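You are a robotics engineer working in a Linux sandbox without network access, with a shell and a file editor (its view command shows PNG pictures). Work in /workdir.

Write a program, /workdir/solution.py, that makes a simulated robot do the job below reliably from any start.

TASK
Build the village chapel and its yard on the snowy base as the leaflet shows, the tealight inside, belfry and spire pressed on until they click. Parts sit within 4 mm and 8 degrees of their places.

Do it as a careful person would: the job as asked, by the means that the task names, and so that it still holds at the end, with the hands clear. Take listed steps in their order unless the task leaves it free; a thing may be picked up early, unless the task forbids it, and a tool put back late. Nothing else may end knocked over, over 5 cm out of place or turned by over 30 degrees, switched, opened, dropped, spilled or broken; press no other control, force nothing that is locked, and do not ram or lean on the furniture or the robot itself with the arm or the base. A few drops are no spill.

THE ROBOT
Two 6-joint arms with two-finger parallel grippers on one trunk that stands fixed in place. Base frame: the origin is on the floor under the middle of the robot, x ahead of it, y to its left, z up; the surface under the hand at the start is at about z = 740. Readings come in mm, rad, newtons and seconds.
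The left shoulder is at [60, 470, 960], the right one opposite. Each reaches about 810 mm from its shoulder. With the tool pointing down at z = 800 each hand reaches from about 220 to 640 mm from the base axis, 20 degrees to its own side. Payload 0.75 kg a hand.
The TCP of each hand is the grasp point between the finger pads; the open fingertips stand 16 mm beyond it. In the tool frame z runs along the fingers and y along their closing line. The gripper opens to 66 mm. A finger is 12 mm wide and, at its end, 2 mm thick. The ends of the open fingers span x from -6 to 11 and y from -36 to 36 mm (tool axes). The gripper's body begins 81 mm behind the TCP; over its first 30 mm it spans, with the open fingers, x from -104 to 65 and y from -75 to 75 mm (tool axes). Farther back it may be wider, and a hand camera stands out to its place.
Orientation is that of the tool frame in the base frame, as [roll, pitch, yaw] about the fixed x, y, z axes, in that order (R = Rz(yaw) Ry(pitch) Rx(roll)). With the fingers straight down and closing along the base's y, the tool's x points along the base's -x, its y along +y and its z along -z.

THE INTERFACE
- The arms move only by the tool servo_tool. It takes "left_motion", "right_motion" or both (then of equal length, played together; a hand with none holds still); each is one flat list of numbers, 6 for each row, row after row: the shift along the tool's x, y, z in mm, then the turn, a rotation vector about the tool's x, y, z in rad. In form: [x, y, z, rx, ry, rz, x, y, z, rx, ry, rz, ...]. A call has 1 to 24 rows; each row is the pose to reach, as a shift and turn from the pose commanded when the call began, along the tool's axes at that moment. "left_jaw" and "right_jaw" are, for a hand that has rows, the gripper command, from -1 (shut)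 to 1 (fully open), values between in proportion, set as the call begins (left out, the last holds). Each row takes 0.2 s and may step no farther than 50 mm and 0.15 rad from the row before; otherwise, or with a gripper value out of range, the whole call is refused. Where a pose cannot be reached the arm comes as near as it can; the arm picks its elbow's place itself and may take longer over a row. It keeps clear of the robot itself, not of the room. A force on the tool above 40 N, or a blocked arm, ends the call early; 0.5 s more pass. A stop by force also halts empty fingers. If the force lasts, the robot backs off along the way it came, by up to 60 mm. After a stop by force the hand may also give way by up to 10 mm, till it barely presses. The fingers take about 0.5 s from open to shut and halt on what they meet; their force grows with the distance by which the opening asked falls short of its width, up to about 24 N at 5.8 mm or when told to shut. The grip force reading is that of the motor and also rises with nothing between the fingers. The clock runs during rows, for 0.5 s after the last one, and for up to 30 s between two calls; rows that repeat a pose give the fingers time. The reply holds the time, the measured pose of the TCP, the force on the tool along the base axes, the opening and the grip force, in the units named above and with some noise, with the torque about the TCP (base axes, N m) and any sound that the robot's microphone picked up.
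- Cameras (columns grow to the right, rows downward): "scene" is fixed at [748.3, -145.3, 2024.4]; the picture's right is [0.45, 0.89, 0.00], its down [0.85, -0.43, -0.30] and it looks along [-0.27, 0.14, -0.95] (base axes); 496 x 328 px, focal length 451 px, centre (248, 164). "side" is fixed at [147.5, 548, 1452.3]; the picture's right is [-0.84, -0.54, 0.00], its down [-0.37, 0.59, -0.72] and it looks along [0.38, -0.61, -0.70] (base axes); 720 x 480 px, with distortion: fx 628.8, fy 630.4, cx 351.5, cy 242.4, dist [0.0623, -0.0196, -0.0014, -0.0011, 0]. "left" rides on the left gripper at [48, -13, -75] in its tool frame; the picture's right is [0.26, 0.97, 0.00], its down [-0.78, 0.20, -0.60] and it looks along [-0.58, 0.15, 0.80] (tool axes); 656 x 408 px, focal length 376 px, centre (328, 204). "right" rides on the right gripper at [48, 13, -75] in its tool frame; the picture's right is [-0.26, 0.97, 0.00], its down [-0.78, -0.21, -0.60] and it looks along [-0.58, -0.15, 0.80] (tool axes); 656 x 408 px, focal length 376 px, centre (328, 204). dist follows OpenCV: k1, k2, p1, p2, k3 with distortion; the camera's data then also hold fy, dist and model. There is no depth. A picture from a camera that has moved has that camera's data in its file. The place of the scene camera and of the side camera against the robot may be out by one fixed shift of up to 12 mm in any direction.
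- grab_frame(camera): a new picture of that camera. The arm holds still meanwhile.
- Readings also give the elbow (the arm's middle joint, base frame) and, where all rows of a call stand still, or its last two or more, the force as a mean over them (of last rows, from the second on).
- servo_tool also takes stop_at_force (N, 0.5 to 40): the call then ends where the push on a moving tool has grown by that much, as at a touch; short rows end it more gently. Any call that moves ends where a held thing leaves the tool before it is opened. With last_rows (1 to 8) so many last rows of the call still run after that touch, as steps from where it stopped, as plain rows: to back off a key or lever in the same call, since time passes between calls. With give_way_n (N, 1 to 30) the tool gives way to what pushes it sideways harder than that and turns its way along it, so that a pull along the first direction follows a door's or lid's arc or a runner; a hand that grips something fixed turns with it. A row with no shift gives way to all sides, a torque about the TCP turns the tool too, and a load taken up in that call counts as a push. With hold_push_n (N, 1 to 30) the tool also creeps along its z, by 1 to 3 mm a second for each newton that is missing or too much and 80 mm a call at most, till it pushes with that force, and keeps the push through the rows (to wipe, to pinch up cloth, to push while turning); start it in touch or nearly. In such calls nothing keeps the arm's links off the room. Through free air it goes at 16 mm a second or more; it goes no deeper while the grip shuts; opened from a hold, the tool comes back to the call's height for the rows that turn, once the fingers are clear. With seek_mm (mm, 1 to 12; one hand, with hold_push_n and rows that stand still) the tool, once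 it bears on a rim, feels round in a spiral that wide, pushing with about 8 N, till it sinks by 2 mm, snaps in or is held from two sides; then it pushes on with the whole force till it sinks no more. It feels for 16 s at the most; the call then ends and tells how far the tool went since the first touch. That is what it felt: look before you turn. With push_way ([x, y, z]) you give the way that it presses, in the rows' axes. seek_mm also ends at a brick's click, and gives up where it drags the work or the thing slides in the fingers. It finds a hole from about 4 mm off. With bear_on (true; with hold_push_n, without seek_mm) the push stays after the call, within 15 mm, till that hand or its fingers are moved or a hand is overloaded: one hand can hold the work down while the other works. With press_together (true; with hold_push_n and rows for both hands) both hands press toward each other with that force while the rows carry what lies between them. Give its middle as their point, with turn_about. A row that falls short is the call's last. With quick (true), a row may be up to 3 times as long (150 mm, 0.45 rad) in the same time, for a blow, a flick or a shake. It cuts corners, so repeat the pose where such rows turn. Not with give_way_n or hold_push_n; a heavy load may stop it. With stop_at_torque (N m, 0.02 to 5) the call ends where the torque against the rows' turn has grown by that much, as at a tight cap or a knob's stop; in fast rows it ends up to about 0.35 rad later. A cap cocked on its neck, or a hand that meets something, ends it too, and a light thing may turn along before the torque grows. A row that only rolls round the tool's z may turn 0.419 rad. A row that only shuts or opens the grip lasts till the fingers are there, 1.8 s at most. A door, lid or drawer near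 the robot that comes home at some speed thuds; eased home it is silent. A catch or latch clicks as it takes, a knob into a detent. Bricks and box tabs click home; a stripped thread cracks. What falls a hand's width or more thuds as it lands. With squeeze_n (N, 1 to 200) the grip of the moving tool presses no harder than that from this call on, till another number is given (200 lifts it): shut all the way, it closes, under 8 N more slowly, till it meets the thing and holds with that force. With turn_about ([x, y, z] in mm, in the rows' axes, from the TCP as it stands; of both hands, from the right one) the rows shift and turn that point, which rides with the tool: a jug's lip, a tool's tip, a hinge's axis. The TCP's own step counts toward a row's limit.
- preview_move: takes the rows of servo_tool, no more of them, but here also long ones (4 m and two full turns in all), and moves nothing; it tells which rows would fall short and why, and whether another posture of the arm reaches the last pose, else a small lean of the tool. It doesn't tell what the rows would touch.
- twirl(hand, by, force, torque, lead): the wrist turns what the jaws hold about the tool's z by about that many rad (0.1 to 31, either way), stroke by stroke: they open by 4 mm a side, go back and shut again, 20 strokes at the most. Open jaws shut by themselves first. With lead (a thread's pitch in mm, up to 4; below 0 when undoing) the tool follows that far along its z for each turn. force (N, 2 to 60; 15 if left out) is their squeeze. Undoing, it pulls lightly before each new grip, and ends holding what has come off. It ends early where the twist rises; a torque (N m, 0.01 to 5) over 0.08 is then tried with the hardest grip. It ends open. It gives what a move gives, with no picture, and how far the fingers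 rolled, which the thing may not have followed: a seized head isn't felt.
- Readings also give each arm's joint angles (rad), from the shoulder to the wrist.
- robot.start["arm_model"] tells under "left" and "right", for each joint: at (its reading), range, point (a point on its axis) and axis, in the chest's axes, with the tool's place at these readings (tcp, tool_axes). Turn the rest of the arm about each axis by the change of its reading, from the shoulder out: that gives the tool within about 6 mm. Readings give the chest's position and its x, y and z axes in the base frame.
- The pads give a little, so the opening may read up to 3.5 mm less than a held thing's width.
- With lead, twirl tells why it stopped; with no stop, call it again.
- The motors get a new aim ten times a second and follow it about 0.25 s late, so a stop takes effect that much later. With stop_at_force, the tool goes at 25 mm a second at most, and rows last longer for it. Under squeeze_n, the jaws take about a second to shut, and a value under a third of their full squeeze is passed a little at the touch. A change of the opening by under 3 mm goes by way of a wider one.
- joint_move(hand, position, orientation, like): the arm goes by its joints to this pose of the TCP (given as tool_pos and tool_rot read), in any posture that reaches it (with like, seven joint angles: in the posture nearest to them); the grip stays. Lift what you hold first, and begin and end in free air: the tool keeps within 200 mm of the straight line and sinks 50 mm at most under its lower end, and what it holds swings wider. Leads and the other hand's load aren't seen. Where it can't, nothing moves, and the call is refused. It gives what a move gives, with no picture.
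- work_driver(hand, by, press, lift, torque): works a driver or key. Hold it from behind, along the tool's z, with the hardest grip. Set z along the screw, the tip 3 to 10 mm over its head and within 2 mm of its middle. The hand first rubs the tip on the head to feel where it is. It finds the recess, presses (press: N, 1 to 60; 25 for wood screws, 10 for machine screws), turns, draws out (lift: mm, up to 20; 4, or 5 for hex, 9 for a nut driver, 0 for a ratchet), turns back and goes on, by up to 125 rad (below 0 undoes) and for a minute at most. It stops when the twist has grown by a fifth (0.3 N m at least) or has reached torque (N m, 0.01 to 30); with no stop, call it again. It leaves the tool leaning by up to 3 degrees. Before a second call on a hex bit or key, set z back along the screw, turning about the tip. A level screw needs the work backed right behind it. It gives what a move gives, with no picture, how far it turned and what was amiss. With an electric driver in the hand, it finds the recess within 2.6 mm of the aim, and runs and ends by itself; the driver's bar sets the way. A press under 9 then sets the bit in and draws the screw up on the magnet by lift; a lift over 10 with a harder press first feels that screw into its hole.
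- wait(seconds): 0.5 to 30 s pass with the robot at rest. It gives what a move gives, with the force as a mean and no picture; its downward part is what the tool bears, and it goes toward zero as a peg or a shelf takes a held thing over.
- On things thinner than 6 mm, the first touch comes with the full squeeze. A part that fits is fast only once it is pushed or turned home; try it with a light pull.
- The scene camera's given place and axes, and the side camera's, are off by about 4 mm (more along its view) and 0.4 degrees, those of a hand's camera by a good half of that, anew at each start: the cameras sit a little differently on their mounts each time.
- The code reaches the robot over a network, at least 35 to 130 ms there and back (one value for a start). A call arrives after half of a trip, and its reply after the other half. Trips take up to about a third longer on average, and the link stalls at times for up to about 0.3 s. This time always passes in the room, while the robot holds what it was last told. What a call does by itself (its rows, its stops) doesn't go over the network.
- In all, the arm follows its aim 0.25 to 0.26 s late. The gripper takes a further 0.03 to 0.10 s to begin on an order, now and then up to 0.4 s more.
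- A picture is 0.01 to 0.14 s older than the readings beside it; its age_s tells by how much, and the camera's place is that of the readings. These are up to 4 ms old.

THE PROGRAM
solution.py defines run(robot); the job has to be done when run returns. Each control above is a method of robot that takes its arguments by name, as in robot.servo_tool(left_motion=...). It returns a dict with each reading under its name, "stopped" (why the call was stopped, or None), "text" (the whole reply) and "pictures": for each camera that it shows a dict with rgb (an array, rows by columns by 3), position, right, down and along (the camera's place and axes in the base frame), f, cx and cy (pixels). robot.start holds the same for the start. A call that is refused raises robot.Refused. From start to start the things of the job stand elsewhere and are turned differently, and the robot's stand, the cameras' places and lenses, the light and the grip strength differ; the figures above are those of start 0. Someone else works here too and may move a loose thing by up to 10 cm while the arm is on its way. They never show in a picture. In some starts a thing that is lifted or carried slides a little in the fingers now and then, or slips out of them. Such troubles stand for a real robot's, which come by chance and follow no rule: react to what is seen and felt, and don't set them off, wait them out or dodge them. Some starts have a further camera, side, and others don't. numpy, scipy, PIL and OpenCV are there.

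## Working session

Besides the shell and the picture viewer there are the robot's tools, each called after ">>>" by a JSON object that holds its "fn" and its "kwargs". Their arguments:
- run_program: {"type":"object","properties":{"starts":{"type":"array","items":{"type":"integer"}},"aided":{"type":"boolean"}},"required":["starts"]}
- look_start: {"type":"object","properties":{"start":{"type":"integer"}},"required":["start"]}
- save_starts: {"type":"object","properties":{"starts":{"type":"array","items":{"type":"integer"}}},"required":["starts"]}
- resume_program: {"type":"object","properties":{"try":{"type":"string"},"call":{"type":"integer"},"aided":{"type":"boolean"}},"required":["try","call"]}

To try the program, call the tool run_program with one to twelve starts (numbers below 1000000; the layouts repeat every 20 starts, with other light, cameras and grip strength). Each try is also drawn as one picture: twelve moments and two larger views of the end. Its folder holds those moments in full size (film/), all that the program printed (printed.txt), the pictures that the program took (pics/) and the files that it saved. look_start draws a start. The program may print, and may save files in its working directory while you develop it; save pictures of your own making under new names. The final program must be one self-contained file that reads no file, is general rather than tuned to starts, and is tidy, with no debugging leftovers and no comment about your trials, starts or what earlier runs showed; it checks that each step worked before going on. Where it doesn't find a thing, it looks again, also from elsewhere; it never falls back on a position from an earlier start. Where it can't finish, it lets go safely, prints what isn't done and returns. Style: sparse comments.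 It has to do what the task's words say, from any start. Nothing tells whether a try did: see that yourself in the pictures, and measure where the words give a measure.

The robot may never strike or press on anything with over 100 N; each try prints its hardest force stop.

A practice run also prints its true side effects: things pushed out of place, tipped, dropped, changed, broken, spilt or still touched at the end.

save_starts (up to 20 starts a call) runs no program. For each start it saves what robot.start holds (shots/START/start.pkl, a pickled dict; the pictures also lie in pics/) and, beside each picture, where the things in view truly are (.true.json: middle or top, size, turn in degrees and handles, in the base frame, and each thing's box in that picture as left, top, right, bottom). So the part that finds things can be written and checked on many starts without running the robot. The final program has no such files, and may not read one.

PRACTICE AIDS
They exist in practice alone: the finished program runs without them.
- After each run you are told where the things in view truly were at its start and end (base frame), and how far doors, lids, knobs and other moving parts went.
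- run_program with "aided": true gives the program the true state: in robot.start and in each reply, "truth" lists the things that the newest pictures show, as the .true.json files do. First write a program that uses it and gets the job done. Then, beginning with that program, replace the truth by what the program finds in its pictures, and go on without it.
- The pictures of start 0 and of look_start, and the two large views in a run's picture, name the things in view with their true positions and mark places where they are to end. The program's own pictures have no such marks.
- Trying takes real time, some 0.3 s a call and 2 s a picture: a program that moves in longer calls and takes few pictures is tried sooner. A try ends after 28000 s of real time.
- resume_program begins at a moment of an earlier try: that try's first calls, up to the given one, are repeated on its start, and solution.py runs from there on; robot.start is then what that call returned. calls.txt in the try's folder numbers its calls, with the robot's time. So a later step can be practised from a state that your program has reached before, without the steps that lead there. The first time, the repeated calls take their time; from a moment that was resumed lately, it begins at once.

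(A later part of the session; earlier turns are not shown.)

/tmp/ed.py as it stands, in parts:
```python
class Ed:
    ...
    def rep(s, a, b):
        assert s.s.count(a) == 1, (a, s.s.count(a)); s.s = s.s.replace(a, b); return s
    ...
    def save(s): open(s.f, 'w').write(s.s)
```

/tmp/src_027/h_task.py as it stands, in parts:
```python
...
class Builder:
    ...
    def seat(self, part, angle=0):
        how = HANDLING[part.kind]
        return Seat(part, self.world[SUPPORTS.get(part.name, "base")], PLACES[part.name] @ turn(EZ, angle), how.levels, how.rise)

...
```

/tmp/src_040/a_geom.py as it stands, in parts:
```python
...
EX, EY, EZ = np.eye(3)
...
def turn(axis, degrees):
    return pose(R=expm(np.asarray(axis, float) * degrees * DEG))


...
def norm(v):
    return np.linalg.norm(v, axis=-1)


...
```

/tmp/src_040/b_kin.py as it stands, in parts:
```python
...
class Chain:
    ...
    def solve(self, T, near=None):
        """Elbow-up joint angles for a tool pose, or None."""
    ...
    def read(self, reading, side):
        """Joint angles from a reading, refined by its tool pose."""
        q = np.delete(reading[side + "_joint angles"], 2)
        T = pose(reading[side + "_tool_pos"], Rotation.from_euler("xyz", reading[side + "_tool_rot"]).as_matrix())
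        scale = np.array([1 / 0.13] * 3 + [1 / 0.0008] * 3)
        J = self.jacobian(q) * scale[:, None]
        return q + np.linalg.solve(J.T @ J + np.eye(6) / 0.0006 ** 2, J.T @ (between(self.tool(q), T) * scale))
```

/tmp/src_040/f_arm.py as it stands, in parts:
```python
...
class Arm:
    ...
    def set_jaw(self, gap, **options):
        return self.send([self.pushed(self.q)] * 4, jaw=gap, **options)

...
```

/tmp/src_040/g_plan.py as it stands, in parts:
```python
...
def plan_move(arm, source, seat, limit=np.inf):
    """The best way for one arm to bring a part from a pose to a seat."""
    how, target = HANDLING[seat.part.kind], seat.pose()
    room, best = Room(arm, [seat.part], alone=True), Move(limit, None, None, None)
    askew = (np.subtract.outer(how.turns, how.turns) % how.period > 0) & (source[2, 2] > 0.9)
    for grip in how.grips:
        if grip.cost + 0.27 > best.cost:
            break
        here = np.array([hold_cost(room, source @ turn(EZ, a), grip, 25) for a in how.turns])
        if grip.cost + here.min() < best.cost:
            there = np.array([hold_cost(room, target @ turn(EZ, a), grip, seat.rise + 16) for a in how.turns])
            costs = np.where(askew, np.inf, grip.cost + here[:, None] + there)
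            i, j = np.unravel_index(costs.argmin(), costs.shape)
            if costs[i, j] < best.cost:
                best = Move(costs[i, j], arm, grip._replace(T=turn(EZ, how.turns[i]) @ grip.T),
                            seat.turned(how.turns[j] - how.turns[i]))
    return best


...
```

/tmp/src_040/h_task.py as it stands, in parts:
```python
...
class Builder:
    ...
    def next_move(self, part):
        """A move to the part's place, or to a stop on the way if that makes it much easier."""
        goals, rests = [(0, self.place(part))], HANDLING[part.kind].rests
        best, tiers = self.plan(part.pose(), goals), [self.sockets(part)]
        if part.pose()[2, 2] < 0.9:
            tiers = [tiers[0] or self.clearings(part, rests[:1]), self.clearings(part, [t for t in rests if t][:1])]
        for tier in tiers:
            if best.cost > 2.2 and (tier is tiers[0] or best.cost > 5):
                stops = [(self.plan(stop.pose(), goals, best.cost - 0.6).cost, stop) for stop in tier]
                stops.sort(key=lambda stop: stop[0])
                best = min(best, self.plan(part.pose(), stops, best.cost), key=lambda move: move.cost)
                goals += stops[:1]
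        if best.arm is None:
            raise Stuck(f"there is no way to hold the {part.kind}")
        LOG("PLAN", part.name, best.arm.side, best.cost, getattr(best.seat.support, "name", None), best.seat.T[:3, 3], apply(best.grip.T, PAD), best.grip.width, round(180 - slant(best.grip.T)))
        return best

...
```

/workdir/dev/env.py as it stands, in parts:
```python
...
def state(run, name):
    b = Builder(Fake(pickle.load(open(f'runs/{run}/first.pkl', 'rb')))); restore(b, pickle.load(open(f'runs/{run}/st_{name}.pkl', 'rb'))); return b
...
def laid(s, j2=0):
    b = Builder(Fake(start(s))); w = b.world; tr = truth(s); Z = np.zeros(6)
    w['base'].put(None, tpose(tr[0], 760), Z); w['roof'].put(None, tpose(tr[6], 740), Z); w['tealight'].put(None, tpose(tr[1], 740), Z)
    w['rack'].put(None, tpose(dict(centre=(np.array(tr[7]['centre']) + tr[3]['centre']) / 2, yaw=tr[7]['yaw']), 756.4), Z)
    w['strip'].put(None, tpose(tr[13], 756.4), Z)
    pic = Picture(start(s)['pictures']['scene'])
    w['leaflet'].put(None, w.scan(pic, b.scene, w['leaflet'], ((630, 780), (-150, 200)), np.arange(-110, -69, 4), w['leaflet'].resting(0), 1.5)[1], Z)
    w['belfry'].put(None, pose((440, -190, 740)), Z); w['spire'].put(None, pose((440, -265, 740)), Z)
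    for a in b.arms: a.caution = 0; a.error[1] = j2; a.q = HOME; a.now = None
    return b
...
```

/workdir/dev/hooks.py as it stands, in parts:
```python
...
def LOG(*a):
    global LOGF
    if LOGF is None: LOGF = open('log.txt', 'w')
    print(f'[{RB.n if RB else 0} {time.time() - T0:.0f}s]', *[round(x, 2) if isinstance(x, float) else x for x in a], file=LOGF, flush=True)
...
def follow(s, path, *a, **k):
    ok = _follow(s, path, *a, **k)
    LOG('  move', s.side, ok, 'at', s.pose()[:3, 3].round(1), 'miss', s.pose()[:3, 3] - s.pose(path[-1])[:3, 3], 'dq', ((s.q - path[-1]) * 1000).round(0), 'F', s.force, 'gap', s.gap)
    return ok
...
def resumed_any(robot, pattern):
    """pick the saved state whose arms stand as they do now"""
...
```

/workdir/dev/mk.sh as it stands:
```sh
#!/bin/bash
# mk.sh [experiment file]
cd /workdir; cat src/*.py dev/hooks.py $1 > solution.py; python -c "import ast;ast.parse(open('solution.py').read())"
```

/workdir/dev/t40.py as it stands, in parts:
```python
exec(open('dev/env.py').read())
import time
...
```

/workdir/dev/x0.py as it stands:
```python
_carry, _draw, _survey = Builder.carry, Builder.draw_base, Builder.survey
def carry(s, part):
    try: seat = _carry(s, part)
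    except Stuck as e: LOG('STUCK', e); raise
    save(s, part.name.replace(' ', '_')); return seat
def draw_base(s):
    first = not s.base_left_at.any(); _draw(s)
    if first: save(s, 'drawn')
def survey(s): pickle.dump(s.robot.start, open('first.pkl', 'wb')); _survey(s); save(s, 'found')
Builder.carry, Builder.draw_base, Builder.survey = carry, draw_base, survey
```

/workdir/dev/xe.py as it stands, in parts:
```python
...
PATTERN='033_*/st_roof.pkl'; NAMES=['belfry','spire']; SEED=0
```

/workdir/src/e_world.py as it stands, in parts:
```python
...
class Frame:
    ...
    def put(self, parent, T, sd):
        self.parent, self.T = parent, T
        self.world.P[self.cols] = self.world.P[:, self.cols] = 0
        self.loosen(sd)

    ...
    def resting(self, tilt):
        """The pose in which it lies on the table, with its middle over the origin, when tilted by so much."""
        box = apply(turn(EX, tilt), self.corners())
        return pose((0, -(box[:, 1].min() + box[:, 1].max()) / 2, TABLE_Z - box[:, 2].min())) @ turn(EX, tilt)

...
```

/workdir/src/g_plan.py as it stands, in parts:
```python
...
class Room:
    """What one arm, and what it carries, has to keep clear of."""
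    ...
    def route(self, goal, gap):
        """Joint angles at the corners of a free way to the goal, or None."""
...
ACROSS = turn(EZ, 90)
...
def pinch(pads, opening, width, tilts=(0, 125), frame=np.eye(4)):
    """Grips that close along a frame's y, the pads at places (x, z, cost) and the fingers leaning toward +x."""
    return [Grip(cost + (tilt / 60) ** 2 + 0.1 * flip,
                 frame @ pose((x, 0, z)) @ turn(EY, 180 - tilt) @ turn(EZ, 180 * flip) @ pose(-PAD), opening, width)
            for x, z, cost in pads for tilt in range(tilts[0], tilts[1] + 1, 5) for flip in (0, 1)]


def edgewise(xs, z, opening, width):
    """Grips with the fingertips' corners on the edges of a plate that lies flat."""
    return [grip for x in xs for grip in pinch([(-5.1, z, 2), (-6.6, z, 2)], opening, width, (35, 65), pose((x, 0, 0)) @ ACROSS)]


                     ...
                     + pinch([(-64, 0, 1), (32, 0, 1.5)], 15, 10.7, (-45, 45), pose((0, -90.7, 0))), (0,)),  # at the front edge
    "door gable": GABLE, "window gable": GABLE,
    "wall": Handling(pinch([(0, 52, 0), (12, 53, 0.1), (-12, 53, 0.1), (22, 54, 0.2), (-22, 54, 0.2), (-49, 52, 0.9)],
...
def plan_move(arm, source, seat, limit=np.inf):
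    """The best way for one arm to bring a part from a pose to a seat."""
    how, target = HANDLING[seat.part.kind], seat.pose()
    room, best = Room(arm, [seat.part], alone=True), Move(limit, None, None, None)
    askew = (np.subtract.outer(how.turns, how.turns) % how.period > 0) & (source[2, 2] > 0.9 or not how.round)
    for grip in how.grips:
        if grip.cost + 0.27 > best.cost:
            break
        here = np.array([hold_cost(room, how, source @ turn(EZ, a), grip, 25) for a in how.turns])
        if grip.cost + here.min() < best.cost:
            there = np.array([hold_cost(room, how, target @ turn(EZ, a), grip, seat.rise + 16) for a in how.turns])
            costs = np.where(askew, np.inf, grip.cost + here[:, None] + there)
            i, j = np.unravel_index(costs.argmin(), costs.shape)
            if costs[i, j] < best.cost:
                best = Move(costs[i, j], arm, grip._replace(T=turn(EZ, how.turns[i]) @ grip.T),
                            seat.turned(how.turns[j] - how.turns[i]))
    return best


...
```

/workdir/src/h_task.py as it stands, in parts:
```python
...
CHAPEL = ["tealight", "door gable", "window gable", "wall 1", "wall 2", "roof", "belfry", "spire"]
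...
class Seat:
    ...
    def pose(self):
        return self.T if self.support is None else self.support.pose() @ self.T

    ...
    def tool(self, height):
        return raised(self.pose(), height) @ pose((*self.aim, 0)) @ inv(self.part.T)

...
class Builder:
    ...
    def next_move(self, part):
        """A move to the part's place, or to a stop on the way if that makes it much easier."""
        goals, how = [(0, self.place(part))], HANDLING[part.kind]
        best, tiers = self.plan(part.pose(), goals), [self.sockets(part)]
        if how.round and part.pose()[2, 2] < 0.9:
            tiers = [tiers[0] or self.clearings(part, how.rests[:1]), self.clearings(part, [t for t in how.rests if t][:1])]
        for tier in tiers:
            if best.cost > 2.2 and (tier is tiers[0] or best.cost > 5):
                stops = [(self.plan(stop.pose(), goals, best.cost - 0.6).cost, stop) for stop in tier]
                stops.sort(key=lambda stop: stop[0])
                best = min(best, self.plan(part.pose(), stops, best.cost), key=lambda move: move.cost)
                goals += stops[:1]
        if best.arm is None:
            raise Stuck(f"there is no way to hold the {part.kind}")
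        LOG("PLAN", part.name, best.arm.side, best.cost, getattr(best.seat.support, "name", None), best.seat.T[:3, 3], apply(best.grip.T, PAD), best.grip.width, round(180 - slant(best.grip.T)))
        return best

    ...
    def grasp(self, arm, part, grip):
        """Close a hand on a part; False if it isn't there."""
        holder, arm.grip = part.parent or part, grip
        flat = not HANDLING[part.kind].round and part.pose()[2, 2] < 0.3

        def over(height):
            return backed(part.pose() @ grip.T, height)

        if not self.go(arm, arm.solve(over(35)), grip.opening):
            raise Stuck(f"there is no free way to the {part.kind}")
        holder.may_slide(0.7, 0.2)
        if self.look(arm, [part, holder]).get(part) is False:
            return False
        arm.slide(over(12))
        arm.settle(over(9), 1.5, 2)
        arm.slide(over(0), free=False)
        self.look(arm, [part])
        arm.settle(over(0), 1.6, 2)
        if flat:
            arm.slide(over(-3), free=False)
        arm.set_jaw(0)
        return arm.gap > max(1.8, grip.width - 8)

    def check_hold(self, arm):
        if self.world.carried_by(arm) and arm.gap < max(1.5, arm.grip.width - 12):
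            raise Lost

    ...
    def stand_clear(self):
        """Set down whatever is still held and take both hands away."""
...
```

```bash
cd /workdir && python - <<'E'
exec(open('dev/ed.py').read())
e = Ed('src/g_plan.py')
e.rep("pinch([(-5.1, z, 2), (-6.6, z, 2)], opening, width, (35, 65), pose((x, 0, 0)) @ ACROSS)", "pinch([(-7, z, 2)], opening, width, (35, 110), pose((x, 0, 0)) @ ACROSS)")
e.save()
e = Ed('src/h_task.py')
e.rep("if how.round and part.pose()[2, 2] < 0.9:", "if part.pose()[2, 2] < 0.9:")
e.rep("over(-3)", "over(-5)")
e.save()
E
cat > dev/t41.py <<'E'
exec(open('dev/env.py').read())
import time
b = state('046_start82', 'end'); p = b.world['fence 1']; b.base_left_at = b.base.pose()[:3, 3]
t = time.time(); b.next_move(p); print(time.time() - t)
for name, st in (('fence 1', 'snowman'), ('wall 1', 'window_gable'), ('wall 2', 'wall_1'), ('door gable', 'tealight'), ('window gable', 'door_gable')):
    b = state('046_start82', st); p = b.world[name]
    for xy in ((400, -250), (380, 340)):
      for yaw in range(0, 360, 90):
        p.put(None, pose((*xy, 0)) @ turn(EZ, yaw + 20) @ p.resting(90), np.zeros(6)); t = time.time()
        print(name, xy, yaw, end=' ')
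        try: b.next_move(p)
        except Stuck as e: print(e)
E
timeout 570 python dev/t41.py | cut -c1-150
```

```text
PLAN fence 1 right 6.593021195347343 None [ 381.99 -209.6   742.  ] [ 0.  7. 25.] 56 70
3.3379151821136475
fence 1 (400, -250) 0 PLAN fence 1 right 4.3806917344143805 base [113. -42. -10.] [ 0.  7. 25.] 56 45
fence 1 (400, -250) 90 PLAN fence 1 right 5.004103133779406 base [113. -42. -10.] [ 0.  7. 25.] 56 55
fence 1 (400, -250) 180 PLAN fence 1 right 4.839250950380556 base [113. -42. -10.] [ 0.  7. 25.] 56 50
fence 1 (400, -250) 270 PLAN fence 1 right 6.399058787498635 None [ 381.99 -209.6   742.  ] [ 0.  7. 25.] 56 70
fence 1 (380, 340) 0 PLAN fence 1 left 6.206895721250787 base [-72. -82. -10.] [ 0.  7. 25.] 56 45
fence 1 (380, 340) 90 PLAN fence 1 left 4.825963032207806 base [ 40. -82. -10.] [ 0.  7. 25.] 56 45
fence 1 (380, 340) 180 PLAN fence 1 left 4.932209058351617 base [ 40. -82. -10.] [ 0.  7. 25.] 56 45
fence 1 (380, 340) 270 PLAN fence 1 left 5.041348255156963 base [ 40. -82. -10.] [ 0.  7. 25.] 56 45
wall 1 (400, -250) 0 there is no way to hold the wall
wall 1 (400, -250) 90 there is no way to hold the wall
wall 1 (400, -250) 180 there is no way to hold the wall
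wall 1 (400, -250) 270 there is no way to hold the wall
wall 1 (380, 340) 0 there is no way to hold the wall
wall 1 (380, 340) 90 there is no way to hold the wall
wall 1 (380, 340) 180 there is no way to hold the wall
wall 1 (380, 340) 270 there is no way to hold the wall
wall 2 (400, -250) 0 there is no way to hold the wall
wall 2 (400, -250) 90 there is no way to hold the wall
wall 2 (400, -250) 180 there is no way to hold the wall
wall 2 (400, -250) 270 there is no way to hold the wall
wall 2 (380, 340) 0 there is no way to hold the wall
wall 2 (380, 340) 90 PLAN wall 2 left 4.835344248599082 rack [  0.   58.5 -10.3] [-45.6   7.   24. ] 9.8 45
wall 2 (380, 340) 180 PLAN wall 2 left 4.898152081997871 rack [  0.   58.5 -10.3] [-45.6   7.   24. ] 9.8 45
wall 2 (380, 340) 270 PLAN wall 2 left 5.196747266682154 rack [  0.   58.5 -10.3] [-45.6   7.   24. ] 9.8 45
door gable (400, -250) 0 there is no way to hold the door gable
door gable (400, -250) 90 there is no way to hold the door gable
door gable (400, -250) 180 there is no way to hold the door gable
door gable (400, -250) 270 there is no way to hold the door gable
door gable (380, 340) 0 there is no way to hold the door gable
door gable (380, 340) 90 there is no way to hold the door gable
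door gable (380, 340) 180 there is no way to hold the door gable
door gable (380, 340) 270 there is no way to hold the door gable
window gable (400, -250) 0 there is no way to hold the window gable
window gable (400, -250) 90 there is no way to hold the window gable
window gable (400, -250) 180 there is no way to hold the window gable
window gable (400, -250) 270 there is no way to hold the window gable
window gable (380, 340) 0 there is no way to hold the window gable
window gable (380, 340) 90 there is no way to hold the window gable
window gable (380, 340) 180 there is no way to hold the window gable
window gable (380, 340) 270 there is no way to hold the window gable
```

```bash
cd /workdir && python - <<'E'
exec(open('dev/ed.py').read())
Ed('src/g_plan.py').rep("(source[2, 2] > 0.9 or not how.round)", "(source[2, 2] > 0.9)").save()
E
cat > dev/xd.py <<'E'
exec(open('/workdir/dev/x0.py').read())
DROP = {}
_deliver = Builder.deliver
def deliver(s, arm, seat):
    f = DROP.pop(seat.part.name, None)
    if f is not None:
        if f > 0:
            way = Room(arm).route(arm.solve(seat.tool(seat.rise + 25)), arm.gap)
            path = [a + (b - a) * t for a, b in zip(way, way[1:]) for t in np.linspace(0, 1, 8)[1:]]
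            P = np.array([arm.pose(q)[:3, 3] for q in path]); d = norm(P[:, :2] - P[0, :2]); k = np.argmax(d >= f * d[-1])
            arm.follow(path[:k + 1])
        LOG('NOTE drop', seat.part.name, f, seat.part.pose()[:3, 3])
        arm.set_jaw(min(66, arm.gap + 5)); arm.set_jaw(0); s.check_hold(arm)
    return _deliver(s, arm, seat)
Builder.deliver = deliver
def dev(robot):
    b = resumed_any(robot, PATTERN); rs = np.random.RandomState(int(1000 * abs(b.base.T[0, 3])) % 10000 + SEED)
    b.base_left_at = b.base.pose()[:3, 3]
    for name in NAMES:
        DROP[name] = max(0, rs.uniform(-0.4, 0.9))
        try: b.carry(b.world[name]); print(name, 'ok')
        except Stuck as e:
            print(name, e); b.stand_clear()
            robot.grab_frame(camera='scene')
            if name in CHAPEL: break
    b.stand_clear()
E
(cat dev/xd.py; echo "PATTERN='0[34][69]_*/st_snowman.pkl'; NAMES=['fence 1','fence 2','fence 3','fence 4']; SEED=0") > dev/xe.py; sh dev/mk.sh dev/xe.py; grep -H -E "saved (snowman|tealight)" runs/039_*/log.txt runs/046_*/log.txt
```

```text
runs/039_start69/log.txt:[77 109s] saved tealight
runs/039_start69/log.txt:[519 705s] saved snowman
runs/039_start75/log.txt:[59 98s] saved tealight
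runs/039_start75/log.txt:[584 836s] saved snowman
runs/039_start78/log.txt:[84 126s] saved tealight
runs/039_start78/log.txt:[526 725s] saved snowman
runs/039_start79/log.txt:[77 109s] saved tealight
runs/039_start79/log.txt:[517 738s] saved snowman
runs/039_start80/log.txt:[94 128s] saved tealight
runs/039_start80/log.txt:[586 859s] saved snowman
runs/039_start81/log.txt:[73 101s] saved tealight
runs/039_start81/log.txt:[552 758s] saved snowman
runs/046_start82/log.txt:[72 99s] saved tealight
runs/046_start82/log.txt:[507 608s] saved snowman
runs/046_start88/log.txt:[71 93s] saved tealight
runs/046_start88/log.txt:[548 660s] saved snowman
```

```bash
cd /workdir && (cat dev/xd.py; echo "PATTERN='0[34][69]_*/st_tealight.pkl'; NAMES=['fence 1','fence 2','fence 3','fence 4','door gable','window gable','wall 1','wall 2']; SEED=0") > dev/xe.py; sh dev/mk.sh dev/xe.py
```

```text
(no output)
```

>>> {"fn": "resume_program", "kwargs": {"try": "046_start88", "call": 71}}

```text
start 88: the program ran to its end; ended at 1071 s after 269 calls; force stops 0; side effects: none; picture: runs/047_start88/film.png
truly, at the start (base frame, mm): snowy base middle [474.0, -25.0, 750.0], turned -86.0 degrees; battery tealight middle [384.0, -282.0, 761.0], turned -99.0 degrees; door gable middle [528.0, 209.0, 804.0], turned -85.0 degrees; window gable middle [567.0, 212.0, 804.0], turned -85.0 degrees; chapel wall middle [450.0, 203.0, 778.0], turned -85.0 degrees; chapel wall middle [489.0, 206.0, 778.0], turned -85.0 degrees; snowy roof middle [573.0, -248.0, 784.0], turned -90.0 degrees; picket fence middle [295.0, 190.0, 766.0], turned -85.0 degrees; picket fence middle [334.0, 193.0, 766.0], turned -85.0 degrees; picket fence middle [373.0, 196.0, 766.0], turned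 -85.0 degrees; picket fence middle [412.0, 199.0, 766.0], turned -85.0 degrees; snowman middle [304.0, 63.0, 776.0], turned -91.0 degrees; brush tree middle [303.0, 3.0, 781.0], turned -91.0 degrees; brush tree middle [302.0, -57.0, 781.0], turned -91.0 degrees; street lantern middle [301.0, -117.0, 790.0], turned -91.0 degrees; tall brush tree middle [300.0, -177.0, 796.0], turned -91.0 degrees
truly, at the end (base frame, mm): snowy base middle [473.0, -26.0, 750.0], turned -86.0 degrees; battery tealight middle [496.0, -5.0, 770.0], turned 63.0 degrees; door gable middle [436.0, 98.0, 794.0], turned 177.0 degrees; window gable middle [567.0, 212.0, 804.0], turned -85.0 degrees; chapel wall middle [450.0, 204.0, 778.0], turned -85.0 degrees; chapel wall middle [489.0, 206.0, 778.0], turned -85.0 degrees; snowy roof middle [573.0, -248.0, 784.0], turned -90.0 degrees; picket fence middle [310.0, 195.0, 759.0], turned -85.0 degrees; picket fence middle [440.0, -142.0, 769.0], turned 4.0 degrees; picket fence middle [422.0, 83.0, 769.0], turned 4.0 degrees; picket fence middle [465.0, 141.0, 766.0], turned -78.0 degrees; snowman middle [304.0, 63.0, 776.0], turned -91.0 degrees; brush tree middle [303.0, 3.0, 781.0], turned -91.0 degrees; brush tree middle [302.0, -57.0, 781.0], turned -91.0 degrees; street lantern middle [301.0, -117.0, 790.0], turned -91.0 degrees; tall brush tree middle [300.0, -177.0, 796.0], turned -91.0 degrees
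resumed (np.float64(0.00015911308454927828), '/workdir/runs/046_start88/st_tealight.pkl')
fence 1 ok
fence 2 the fence can't be found
fence 3 the fence can't be found
fence 4 ok
door gable the door gable can't be found
```

>>> {"fn": "resume_program", "kwargs": {"try": "039_start79", "call": 77}}

```text
start 79: the program ran to its end; ended at 924 s after 259 calls; force stops 0; side effects: none; picture: runs/048_start79/film.png
truly, at the start (base frame, mm): snowy base middle [524.0, -17.0, 750.0], turned -90.0 degrees; battery tealight middle [368.0, -200.0, 761.0], turned -100.0 degrees; door gable middle [545.0, 201.0, 804.0], turned -93.0 degrees; window gable middle [584.0, 199.0, 804.0], turned -93.0 degrees; chapel wall middle [467.0, 205.0, 778.0], turned -93.0 degrees; chapel wall middle [506.0, 203.0, 778.0], turned -93.0 degrees; snowy roof middle [565.0, -238.0, 784.0], turned -93.0 degrees; picket fence middle [311.0, 214.0, 766.0], turned -93.0 degrees; picket fence middle [350.0, 212.0, 766.0], turned -93.0 degrees; picket fence middle [389.0, 210.0, 766.0], turned -93.0 degrees; picket fence middle [428.0, 208.0, 766.0], turned -93.0 degrees; snowman middle [293.0, 92.0, 776.0], turned -87.0 degrees; brush tree middle [296.0, 32.0, 781.0], turned -87.0 degrees; brush tree middle [299.0, -28.0, 781.0], turned -87.0 degrees; street lantern middle [302.0, -88.0, 790.0], turned -87.0 degrees; tall brush tree middle [305.0, -148.0, 796.0], turned -87.0 degrees
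truly, at the end (base frame, mm): snowy base middle [511.0, -11.0, 750.0], turned -88.0 degrees; battery tealight middle [536.0, 11.0, 770.0], turned 174.0 degrees; door gable middle [498.0, 9.0, 807.0], turned -88.0 degrees; window gable middle [646.0, 41.0, 754.0], turned -90.0 degrees; chapel wall middle [467.0, 206.0, 778.0], turned -93.0 degrees; chapel wall middle [506.0, 204.0, 778.0], turned -93.0 degrees; snowy roof middle [565.0, -238.0, 784.0], turned -93.0 degrees; picket fence middle [473.0, -125.0, 769.0], turned -178.0 degrees; picket fence middle [455.0, -20.0, 762.0], turned -89.0 degrees; picket fence middle [424.0, 79.0, 779.0], turned -86.0 degrees; picket fence middle [465.0, 101.0, 769.0], turned -178.0 degrees; snowman middle [293.0, 92.0, 776.0], turned -87.0 degrees; brush tree middle [296.0, 32.0, 781.0], turned -87.0 degrees; brush tree middle [299.0, -28.0, 781.0], turned -87.0 degrees; street lantern middle [302.0, -88.0, 790.0], turned -87.0 degrees; tall brush tree middle [305.0, -148.0, 796.0], turned -87.0 degrees
resumed (np.float64(0.0008400081472040473), '/workdir/runs/039_start79/st_tealight.pkl')
fence 1 ok
fence 2 there is no way to hold the fence
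fence 3 the fence can't be found
fence 4 ok
door gable ok
window gable there is no way to hold the window gable
```

```bash
cd /workdir && for r in 047_start88 048_start79; do echo == $r; grep -E "NOTE drop|LOST|spot fallen|merits|STOPPED|STUCK|BACK|PLAN|PLACED|confirm" runs/$r/log.txt | grep -v "NOTE pivot" | cut -c1-200 | sed 's/array//g' | head -70; done
```

```text
== 047_start88
[71 55s] PLAN fence 1 right 1.66 base [113. -42. -10.] [ 0.   0.  29.5] 4 40
[73 58s] PLAN fence 1 right 1.6 base [113. -42. -10.] [ 0.   0.  29.5] 4 40
[86 68s] NOTE drop fence 1 0.01 [295.44 188.21 839.86]
[88 69s] LOST fence 1 [296.37 188.85 841.59]
[93 75s] NOTE confirm fence 1 False [0. 0. 0. 0. 0. 0.]
[96 80s] NOTE confirm fence 1 False [0. 0. 0. 0. 0. 0.]
[99 84s] NOTE confirm fence 1 False [0. 0. 0. 0. 0. 0.]
[101 121s] spot fallen fence 1 [(0.19, ([297., 197., 752.])), (0.21, ([317., 200., 750.])), (0.18, ([305., 199., 751.])), (0.19, ([297., 198., 751.])), (0.2, ([296., 197., 752
[103 136s] PLAN fence 1 left 5.11 base [113. -42. -10.] [ 0.  7. 25.] 56 55
[107 176s] spot fallen fence 1 [(0.23, ([294., 199., 752.])), (0.18, ([325., 186., 750.])), (0.19, ([321., 181., 751.])), (0.19, ([300., 198., 751.])), (0.21, ([295., 198., 75
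[109 192s] PLAN fence 1 left 1.75 base [-72. -82. -10.] [ 0.  -0.  29.5] 4 0
[111 198s] PLAN fence 1 left 1.73 base [-72. -82. -10.] [ 0.  -0.  29.5] 4 0
[131 223s] merits [0.72 0.52 0.55 0.7  0.35] 
[135 227s] merits [0.71 0.46 0.55 0.7  0.43] 
[139 231s] PLACED fence 1 [True, True] [-0.25 -0.18 -0.49  0.04 -0.32  0.07]
[140 234s] PLAN fence 1 right 0.61 base [113. -42. -10.] [ 0.   0.  29.5] 4 10
[143 239s] PLAN fence 1 right 0.61 base [113. -42. -10.] [ 0.   0.  29.5] 4 10
[166 263s] merits [0.84 0.34 0.59 0.62 0.36] 
[170 267s] merits [0.81 0.33 0.6  0.68 0.43] 
[174 271s] PLACED fence 1 [True, False] [ 0.2   0.19  0.16 -0.11  0.02  0.02]
[175 273s] PLAN fence 2 left 0.7 base [ 40. -82. -10.] [ 0.   0.  29.5] 4 15
[188 335s] spot fallen fence 2 [(0.17, ([294., 194., 752.])), (0.15, ([304., 224., 750.])), (0.17, ([319., 219., 751.])), (0.18, ([305., 198., 751.])), (0.2, ([298., 198., 752
[192 385s] spot fallen fence 2 [(0.18, ([294., 197., 752.])), (0.17, ([325., 174., 750.])), (0.21, ([321., 194., 751.])), (0.22, ([310., 198., 751.])), (0.19, ([299., 198., 75
[194 398s] STUCK the fence can't be found
[196 401s] PLAN fence 3 left 0.54 base [-72. -82. -10.] [ 0.   0.  29.5] 4 0
[198 403s] PLAN fence 3 left 0.54 base [-72. -82. -10.] [ 0.   0.  29.5] 4 0
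[208 415s] NOTE drop fence 3 0.53 [395.03  87.31 784.63]
[210 417s] LOST fence 3 [395.29  87.27 783.71]
[214 458s] spot fallen fence 3 [(0.09, ([282., 168., 752.])), (0.17, ([369.,  90., 750.])), (0.15, ([296., 196., 751.])), (0.11, ([386.,  85., 751.])), (0.1, ([281., 171., 752
[218 520s] spot fallen fence 3 [(0.14, ([288., 196., 752.])), (0.34, ([301., 197., 750.])), (0.19, ([298., 196., 751.])), (0.24, ([288., 195., 751.])), (0.15, ([289., 196., 75
[224 589s] spot fallen fence 3 [(0.12, ([290., 192., 752.])), (0.15, ([398.,  77., 750.])), (0.17, ([245., 242., 751.])), (0.13, ([290., 198., 751.])), (0.1, ([291., 196., 752
[230 645s] spot fallen fence 3 [(0.14, ([288., 198., 752.])), (0.27, ([299., 194., 750.])), (0.23, ([250., 180., 751.])), (0.19, ([288., 196., 751.])), (0.14, ([289., 198., 75
[232 666s] STUCK the fence can't be found
[234 670s] PLAN fence 4 left 0.7573499 base [-113.  -42.  -10.] [ 0.   0.  29.5] 4 0
[236 673s] PLAN fence 4 left 0.756304 base [-113.  -42.  -10.] [ 0.   0.  29.5] 4 0
[247 694s] NOTE drop fence 4 0.4 [421.39 154.3  842.58]
[249 698s] LOST fence 4 [422.05 153.51 843.07]
[253 737s] spot fallen fence 4 [(0.12, ([474., 136., 752.])), (0.25, ([464., 148., 750.])), (0.25, ([287., 195., 751.])), (0.2, ([472., 137., 751.])), (0.15, ([473., 137., 752
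[253 738s] merits [0.47 0.35 0.   0.32 0.29] 
[257 797s] spot fallen fence 4 [(0.13, ([442., 152., 752.])), (0.23, ([451., 130., 750.])), (0.2, ([374.,  98., 751.])), (0.16, ([378.,  85., 751.])), (0.12, ([477., 161., 752
[263 851s] spot fallen fence 4 [(0.14, ([444., 152., 752.])), (0.24, ([391.,  91., 750.])), (0.21, ([386.,  92., 751.])), (0.19, ([467., 175., 751.])), (0.14, ([466., 177., 75
[265 865s] PLAN fence 4 left 0.42 base [-113.  -42.  -10.] [ 0.   0.  29.5] 4 0
[267 867s] PLAN fence 4 left 0.42 base [-113.  -42.  -10.] [ 0.   0.  29.5] 4 0
[288 893s] merits [0.89 0.37 0.74 0.72 0.3 ] 
[292 898s] merits [0.82 0.31 0.67 0.79 0.35] 
[296 902s] PLACED fence 4 [True, True] [ 0.09 -0.39 -0.13  0.12  0.16  0.14]
[297 904s] PLAN door gable left 0.59 base [-20. -12. -10.] [ 0.  0. 97.] 5 15
[299 907s] PLAN door gable left 0.61 base [-20. -12. -10.] [ 0.  0. 97.] 5 15
[309 920s] NOTE drop door gable 0.8 [476.83  28.08 818.25]
[311 922s] LOST door gable [478.38  26.61 821.05]
[315 969s] spot fallen door gable [(0.1, ([442.,  50., 752.])), (0.18, ([459.,  99., 750.])), (0.15, ([486.,  78., 751.])), (0.1, ([435.,  70., 752.])), (0.11, ([438.,  57., 7
[317 1017s] spot fallen door gable [(0.17, ([442.,  42., 752.])), (0.25, ([450., 163., 750.])), (0.26, ([429., 106., 751.])), (0.17, ([441.,  79., 752.])), (0.18, ([438.,  58.
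[321 1078s] spot fallen door gable [(0.14, ([430.,  50., 752.])), (0.16, ([423.,  79., 750.])), (0.15, ([386.,  62., 751.])), (0.18, ([430.,  71., 752.])), (0.18, ([437.,  58.
[327 1134s] spot fallen door gable [(0.16, ([436.,  43., 752.])), (0.24, ([475., 147., 750.])), (0.22, ([498.,  84., 751.])), (0.14, ([439.,  71., 752.])), (0.19, ([438.,  58.
[327 1135s] merits [0.3  0.22 0.18 0.23 0.26] 
[329 1184s] spot fallen door gable [(0.16, ([449.,  44., 752.])), (0.23, ([424., 100., 750.])), (0.31, ([436.,  98., 751.])), (0.14, ([444.,  84., 752.])), (0.17, ([447.,  63.
[329 1185s] merits [0.48 0.2  0.12 0.43 0.42] 
[336 1252s] spot fallen door gable [(0.16, ([435.,  66., 752.])), (0.16, ([430., 132., 750.])), (0.2, ([440., 184., 751.])), (0.21, ([432.,  63., 752.])), (0.21, ([429.,  57.,
[338 1274s] STUCK the door gable can't be found
== 048_start79
[77 138s] PLAN fence 1 left 1.32 base [-72. -82. -10.] [ 0.   0.  29.5] 4 0
[81 150s] PLAN fence 1 left 1.32 base [-72. -82. -10.] [ 0.   0.  29.5] 4 0
[92 168s] NOTE drop fence 1 0.48 [368.42 125.76 879.48]
[94 170s] LOST fence 1 [369.12 125.34 879.65]
[98 213s] spot fallen fence 1 [(0.12, ([372.,  88., 752.])), (0.37, ([368.,  85., 750.])), (0.18, ([246., 210., 751.])), (0.13, ([370.,  87., 751.])), (0.14, ([371.,  88., 752
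[100 241s] PLAN fence 1 right 0.59 base [113. -42. -10.] [ 0.   0.  29.5] 4 20
[103 251s] PLAN fence 1 right 0.59 base [113. -42. -10.] [ 0.   0.  29.5] 4 20
[123 292s] merits [0.66 0.24 0.57 0.52 0.32] 
[127 297s] merits [0.71 0.25 0.54 0.66 0.39] 
[131 302s] PLACED fence 1 [True, False] [-0.18 -0.16  0.03  0.04  0.06 -0.06]
[132 306s] PLAN fence 2 left 0.72 base [ 40. -82. -10.] [ 0.   0.  29.5] 4 20
[135 314s] PLAN fence 2 left 0.72 base [ 40. -82. -10.] [ 0.   0.  29.5] 4 20
[145 329s] NOTE drop fence 2 0.81 [430.47 -20.78 792.79]
[147 332s] LOST fence 2 [430.55 -20.89 793.8 ]
[152 369s] spot fallen fence 2 [(0.11, ([409.,  31., 752.])), (0.15, ([ 503., -135.,  750.])), (0.12, ([474., -19., 751.])), (0.09, ([436.,  21., 751.])), (0.1, ([410.,  25., 
[152 370s] merits [0.83 0.6  0.23 0.41 0.33] 
[154 393s] STUCK there is no way to hold the fence
[157 400s] PLAN fence 3 left 0.5387764 base [-72. -82. -10.] [ 0.   0.  29.5] 4 0
[159 404s] PLAN fence 3 left 0.5389245 base [-72. -82. -10.] [ 0.   0.  29.5] 4 0
[169 420s] NOTE drop fence 3 0.79 [425.14  79.07 811.17]
[171 422s] LOST fence 3 [424.66  77.73 812.07]
[175 462s] spot fallen fence 3 [(0.11, ([410., -15., 752.])), (0.12, ([553.,  86., 750.])), (0.12, ([441.,   0., 751.])), (0.09, ([434., -13., 751.])), (0.09, ([411., -18., 75
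[179 517s] spot fallen fence 3 [(0.1, ([433., -13., 752.])), (0.11, ([408.,  83., 750.])), (0.14, ([576., -74., 751.])), (0.1, ([447.,  -2., 751.])), (0.09, ([487., -12., 752.
[181 564s] spot fallen fence 3 [(0.08, ([219.,  86., 752.])), (0.15, ([460., -23., 750.])), (0.18, ([242.,  18., 751.])), (0.15, ([221., 118., 751.])), (0.09, ([221., 119., 75
[181 564s] merits [0.29 0.   0.28 0.27 0.18] 
[184 608s] spot fallen fence 3 [(0.09, ([ 244., -140.,  752.])), (0.16, ([ 243., -146.,  750.])), (0.21, ([ 414., -107.,  751.])), (0.11, ([420.,  23., 751.])), (0.09, ([410.,
[192 660s] spot fallen fence 3 [(0.08, ([466., -19., 752.])), (0.12, ([ 531., -172.,  750.])), (0.16, ([ 516., -206.,  751.])), (0.11, ([ 528., -202.,  751.])), (0.1, ([ 531.,
[200 709s] spot fallen fence 3 [(0.1, ([ 604., -253.,  752.])), (0.12, ([ 566., -231.,  750.])), (0.14, ([ 514., -260.,  751.])), (0.1, ([ 620., -288.,  751.])), (0.09, ([ 593
[202 755s] spot fallen fence 3 [(0.09, ([ 502., -269.,  752.])), (0.23, ([ 542., -328.,  750.])), (0.34, ([ 598., -330.,  751.])), (0.15, ([ 615., -343.,  751.])), (0.08, ([ 6
[202 756s] merits [0.49 0.15 0.48 0.08 0.27] 
[205 769s] STUCK the fence can't be found
[207 772s] PLAN fence 4 left 0.7573525 base [-113.  -42.  -10.] [ 0.   0.  29.5] 4 0
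[209 774s] PLAN fence 4 left 0.7561979 base [-113.  -42.  -10.] [ 0.   0.  29.5] 4 0
[219 783s] NOTE drop fence 4 0.31 [439.44 175.13 844.4 ]
[221 785s] LOST fence 4 [439.82 174.39 844.57]
[225 821s] spot fallen fence 4 [(0.11, ([465., 179., 752.])), (0.47, ([441., 172., 750.])), (0.17, ([429., 167., 751.])), (0.13, ([445., 160., 751.])), (0.11, ([457., 140., 75
[227 836s] PLAN fence 4 left 1.4015888 base [-113.  -42.  -10.] [ 0.  0. 25.] 56 0
[229 839s] PLAN fence 4 left 1.4051563 base [-113.  -42.  -10.] [ 0.  0. 25.] 56 0
[250 867s] merits [0.88 0.76 0.84 0.83 0.79] 
[254 871s] merits [0.84 0.74 0.77 0.79 0.79] 
[258 876s] PLACED fence 4 [True, True] [ 2.25 -0.41 -0.12  0.12  0.32  0.29]
[259 878s] PLAN door gable left 0.66 base [-20. -12. -10.] [ 0.  0. 97.] 5 20
[261 881s] PLAN door gable left 0.67 base [-20. -12. -10.] [ 0.  0. 97.] 5 20
[273 892s] NOTE drop door gable 0.84 [495.59  31.93 859.2 ]
[275 894s] LOST door gable [496.26  32.23 860.  ]
[278 939s] spot fallen door gable [(0.06, ([447., -45., 752.])), (0.25, ([497.,  28., 750.])), (0.19, ([522.,  28., 751.])), (0.08, ([461., -63., 752.])), (0.07, ([443., -20.,
[280 950s] PLAN door gable left 0.45 base [-20. -12. -10.] [ 0.  0. 97.] 5 20
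[282 953s] PLAN door gable left 0.45 base [-20. -12. -10.] [ 0.  0. 97.] 5 20
[304 973s] merits [0.98 0.11 0.92 0.92 0.09] 
[308 977s] merits [0.98 0.03 0.91 0.92 0.08] 
[312 981s] PLACED door gable [True, True] [ 0.03  0.   -0.34 -0.27  0.03  0.41]
[314 985s] PLAN window gable left 0.86 base [-20.  62. -10.] [-14.   0.  87.] 5 40
[316 988s] PLAN window gable left 0.86 base [-20.  62. -10.] [-14.   0.  87.] 5 40
[326 997s] NOTE drop window gable 0.81 [575.12  39.43 780.2 ]
[328 999s] LOST window gable [576.4   38.78 781.42]
[332 1042s] spot fallen window gable [(0.26, ([586.,  40., 752.])), (0.17, ([645.,  94., 750.])), (0.19, ([632.,  67., 751.])), (0.21, ([684.,  89., 752.])), (0.17, ([587.,  4
[332 1043s] merits [0.81 0.2  0.09 0.1  0.37] 
[334 1057s] STUCK there is no way to hold the window gable
```

```bash
cd /workdir && python - <<'E'
import cv2, numpy as np, pickle
L=[('047_start88',101),('047_start88',214),('047_start88',315),('048_start79',152),('048_start79',175),('048_start79',332)]
ims=[]
for r,n in L:
    im=cv2.imdecode(pickle.load(open(f'runs/{r}/v/{n:04d}_0.pkl','rb'))['pic']['rgb'],1)[:,:,::-1].copy()
    cv2.putText(im,f'{r} {n}',(5,20),0,.6,(0,255,255),2); ims.append(im)
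cv2.imwrite('view/m.png',np.vstack([np.hstack(ims[i:i+2]) for i in (0,2,4)]))
E
sed -n '/^class Picture/,$p' src/c_cam.py
```

```text
class Picture:
    def __init__(self, data):
        rgb, self.f, self.c = data["rgb"], float(data["f"]), np.array([data["cx"], data["cy"]], float) - 0.5
        if data.get("dist") is not None:
            K = np.array([[self.f, 0, self.c[0]], [0, data.get("fy", self.f), self.c[1]], [0, 0, 1]])
            plain = K.copy()
            plain[1, 1] = self.f
            rgb = cv2.undistort(np.ascontiguousarray(rgb), K, np.array(data["dist"], float), None, plain)
        self.rgb = np.ascontiguousarray(rgb, np.float32)
        self.soft = cv2.GaussianBlur(self.rgb, (0, 0), 2.0)
        self.size = np.array(rgb.shape[1::-1])
        u, _, v = np.linalg.svd(np.array([data["right"], data["down"], data["along"]], float).T)
        self.T = pose(data["position"], u @ v)
        self.cast, self.maps = np.zeros(3), {}

    def project(self, Xc):
        return self.f * Xc[..., :2] / np.maximum(Xc[..., 2:], 1e-3) + self.c

    def rays(self, uv):
        return np.c_[(uv - self.c) / self.f, np.ones(len(uv))]

    def sample(self, uv, soft):
        x, y = np.moveaxis(uv.astype(np.float32), -1, 0)
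        return np.where(soft[:, None, None], *(cv2.remap(rgb, x, y, cv2.INTER_LINEAR, borderMode=cv2.BORDER_REPLICATE)
                                               for rgb in (self.soft, self.rgb)))

    def within(self, uv, rim=3):
        return ((uv > rim) & (uv < self.size - 1 - rim)).all(-1)

    def trace(self, T, items, uv):
        """Depth, paint, item and face that the model shows at these pixels of a camera at T."""
        D = self.rays(uv)
        down = D @ T[2, :3]
        depth = np.where(down < -1e-3, (TABLE_Z - T[2, 3]) / np.minimum(down, -1e-3), 1e5)
        x, y = T[:2, 3:] + T[:2, :3] @ D.T * depth
        paint = np.where((x > 250) & (x < 800) & (y > -320) & (y < 275), TABLE, ANY)
        item, face = np.full(len(uv), -1), np.zeros(len(uv), int)
        back = inv(T)
        for i, (solids, where) in enumerate(items):
            for j, solid in enumerate(solids):
                M = back @ where @ solid.frame
                box = apply(M, solid.box)
                if box[:, 2].max() < 5:
                    continue
                k = np.arange(len(uv))
                if box[:, 2].min() > 1:
                    box = self.project(box)
                    k = np.flatnonzero(((uv >= box.min(0)) & (uv <= box.max(0))).all(1))
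                if len(k):
                    t, p, f = solid.cast(-M[:3, 3] @ M[:3, :3], D[k] @ M[:3, :3])
                    hit = t < depth[k]
                    k = k[hit]
                    depth[k], paint[k], item[k], face[k] = t[hit], p[hit], i, f[hit] + 100 * j
        return depth, paint, item, face

    def likeness(self, rgb, paint):
        """From 0 to 1: how well these colours go with these paints."""
        d = (log_colour(rgb) - self.cast - PAINT_MEAN[paint]) / PAINT_SPREAD[paint]
        return np.where(paint == ANY, 0.5, (1 + (d * d).sum(-1) / 6) ** -2.5)

    def paint_map(self, paint):
        if paint not in self.maps:
            like = self.likeness(cv2.GaussianBlur(self.rgb, (0, 0), 1.0), np.array(paint)) ** 0.5
            self.maps[paint] = np.pad(like.astype(np.float32)[1:-1, 1:-1], 1)
        return self.maps[paint]

    def discount(self, T, items):
        """Change the paint maps: what the model explains counts as table, and only the rest as other paints."""
        xs, ys = (np.arange(0, n, 4) + 1.5 for n in self.size)
        paints = self.trace(T, items, lattice(xs, ys))[1].reshape(len(xs), -1).T
        paints[paints == ANY] = TABLE
        masks = {p: cv2.dilate(np.float32(paints == p), np.ones((3, 3))) for p in np.unique(paints)}
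        usual = np.max([cv2.resize(mask, tuple(self.size)) * np.maximum(self.paint_map(p), p in (HIDDEN, PAPER))
                        for p, mask in masks.items()], 0)
        self.maps = {p: usual if p in (ANY, TABLE) else self.paint_map(p) * (1 - usual) for p in range(len(PAINTS))}


class Edges:
    """The model's edge points that a camera should see, with the paints on their two sides."""

    def __init__(self, pic, T, items, wanted, most=260):
        back = inv(T)
        X, way, owner = [np.zeros((0, 3))], [np.zeros((0, 3))], [np.zeros(0, int)]
        for i in wanted:
            solids, where = items[i]
            for solid in solids:
                x, w = solid.edges(apply(inv(where @ solid.frame), T[:3, 3]))
                X.append(apply(solid.frame, x))
                way.append(w @ solid.frame[:3, :3].T)
                owner.append(np.full(len(x), i))
        X, way, owner = np.vstack(X), np.vstack(way), np.concatenate(owner)
        M = np.array([back @ where for _, where in items])[owner]
        Xc = np.einsum("nij,nj->ni", M[:, :3, :3], X) + M[:, :3, 3]
        uv = pic.project(Xc)
        t = pic.project(Xc + 0.1 * np.einsum("nij,nj->ni", M[:, :3, :3], way)) - uv
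        k = np.flatnonzero((Xc[:, 2] > 25) & pic.within(uv) & (norm(t) * Xc[:, 2] > 0.025 * pic.f))
        k = k[pic.trace(T, items, uv[k])[0] > Xc[k, 2] - 0.7]
        n = t[k, ::-1] * [-1, 1] / norm(t[k])[:, None]
        depth, paint, item, face = (a.reshape(4, -1) for a in pic.trace(
            T, items, np.vstack([uv[k] + s * n for s in (-0.6, 0.6, -2.2, 2.2)])))
        good = (paint[0] == paint[2]) & (paint[1] == paint[3]) & (paint != HIDDEN).all(0)
        own = item[:2] == owner[k]
        good &= (own | (depth[:2] > Xc[k, 2] - 3)).all(0) & own.any(0)
        crease = paint[0] == paint[1]
        good &= ~crease | (((face[0] != face[1]) | (item[0] != item[1])) & (face[0] == face[2]) & (face[1] == face[3]))
        for i in wanted:
            mine = np.flatnonzero(good & (owner[k] == i))
            if len(mine) > most:
                good[mine] = False
                good[mine[np.linspace(0, len(mine) - 1, most).astype(int)]] = True
        k = k[good]
        self.X, self.owner, self.uv = X[k], owner[k], uv[k]
        self.paint, self.crease = paint[:2, good], crease[good]
        self.bristly = np.isin(self.paint, (GREEN, TINSEL)).any(0)
        self.grain = np.maximum(1, 0.55 * pic.f / Xc[k, 2] * self.bristly)  # pixels that count as one
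        self.n, self.across = n[good] * self.grain[:, None], n[good] / self.grain[:, None]

    def match(self, pic, uv, reach):
        """Offset along each normal to the best-fitting edge in the picture, and its quality."""
        if not len(uv):
            return np.zeros(0), np.zeros(0)
        half = int(np.ceil(2 * np.max(reach))) + 5
        s = np.arange(-half, half + 1) / 2
        line = uv[:, None] + s[:, None] * self.n[:, None]
        side = (self.n[:, ::-1] * [0.8, -0.8])[:, None]
        rgb = sum(pic.sample(line + i * side, self.grain > 1.7) for i in (-1, 0, 1)) / 3
        step = norm(rgb[:, 6:-4] - rgb[:, 4:-6])
        wide = norm(rgb[:, 7:-3] - rgb[:, 3:-7])
        slope = step + 0.5 * wide
        lo, hi = rgb[:, 1:-9], rgb[:, 9:-1]
        contrast = norm(hi - lo) / (norm(hi + lo) / 2 + 30)
        a, b = self.paint[:, :, None]
        right = pic.likeness(lo, a) * pic.likeness(hi, b)
        wrong = pic.likeness(lo, b) * pic.likeness(hi, a)
        quality = right ** 0.35 * np.minimum(2 * right / (right + wrong + 1e-9), 1) * contrast / (contrast + 0.12)
        peak = np.zeros(slope.shape, bool)
        peak[:, 1:-1] = (slope[:, 1:-1] >= slope[:, :-2]) & (slope[:, 1:-1] > slope[:, 2:]) & (slope[:, 1:-1] > 7)
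        peak &= slope > 0.6 * cv2.dilate(slope, np.ones((1, 9), np.uint8))
        s = s[5:-5] / np.reshape(reach, (-1, 1))
        j = np.argmax(quality * peak * (abs(s) <= 1) * (1 - 0.5 * s * s), 1)
        i = np.arange(len(j))
        found = quality[i, j] * peak[i, j]
        j = np.clip(j, 1, slope.shape[1] - 2)
        y0, y1, y2 = slope[i, j - 1], slope[i, j], slope[i, j + 1]
        return (j + 5 - half + np.clip(0.5 * (y0 - y2) / (y0 - 2 * y1 + y2 - 1e-9), -1, 1)) / 2, found

    def agreement(self, pic, Xc, ways, grid, gap=2.2):
        """How well the paints change across the edges, for each shift of the points by grid times ways."""
        k = np.flatnonzero(~self.crease)
        k = k[np.linspace(0, len(k) - 1, min(len(k), 130)).astype(int)]
        score, grid = np.zeros(len(grid), np.float32), grid.astype(np.float32)
        for i in k:
            uv = pic.project(grid @ ways[i].T.astype(np.float32) + Xc[i].astype(np.float32))
            (x0, y0), (x1, y1) = (np.clip(uv + 0.5 + s * gap * self.n[i], 0, pic.size - 1).astype(int).T for s in (-1, 1))
            a, b = (pic.paint_map(p) for p in self.paint[:, i])
            score += np.maximum(a[y0, x0] * b[y1, x1] - b[y0, x0] * a[y1, x1], 0)
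        return score / max(len(k), 1)
```

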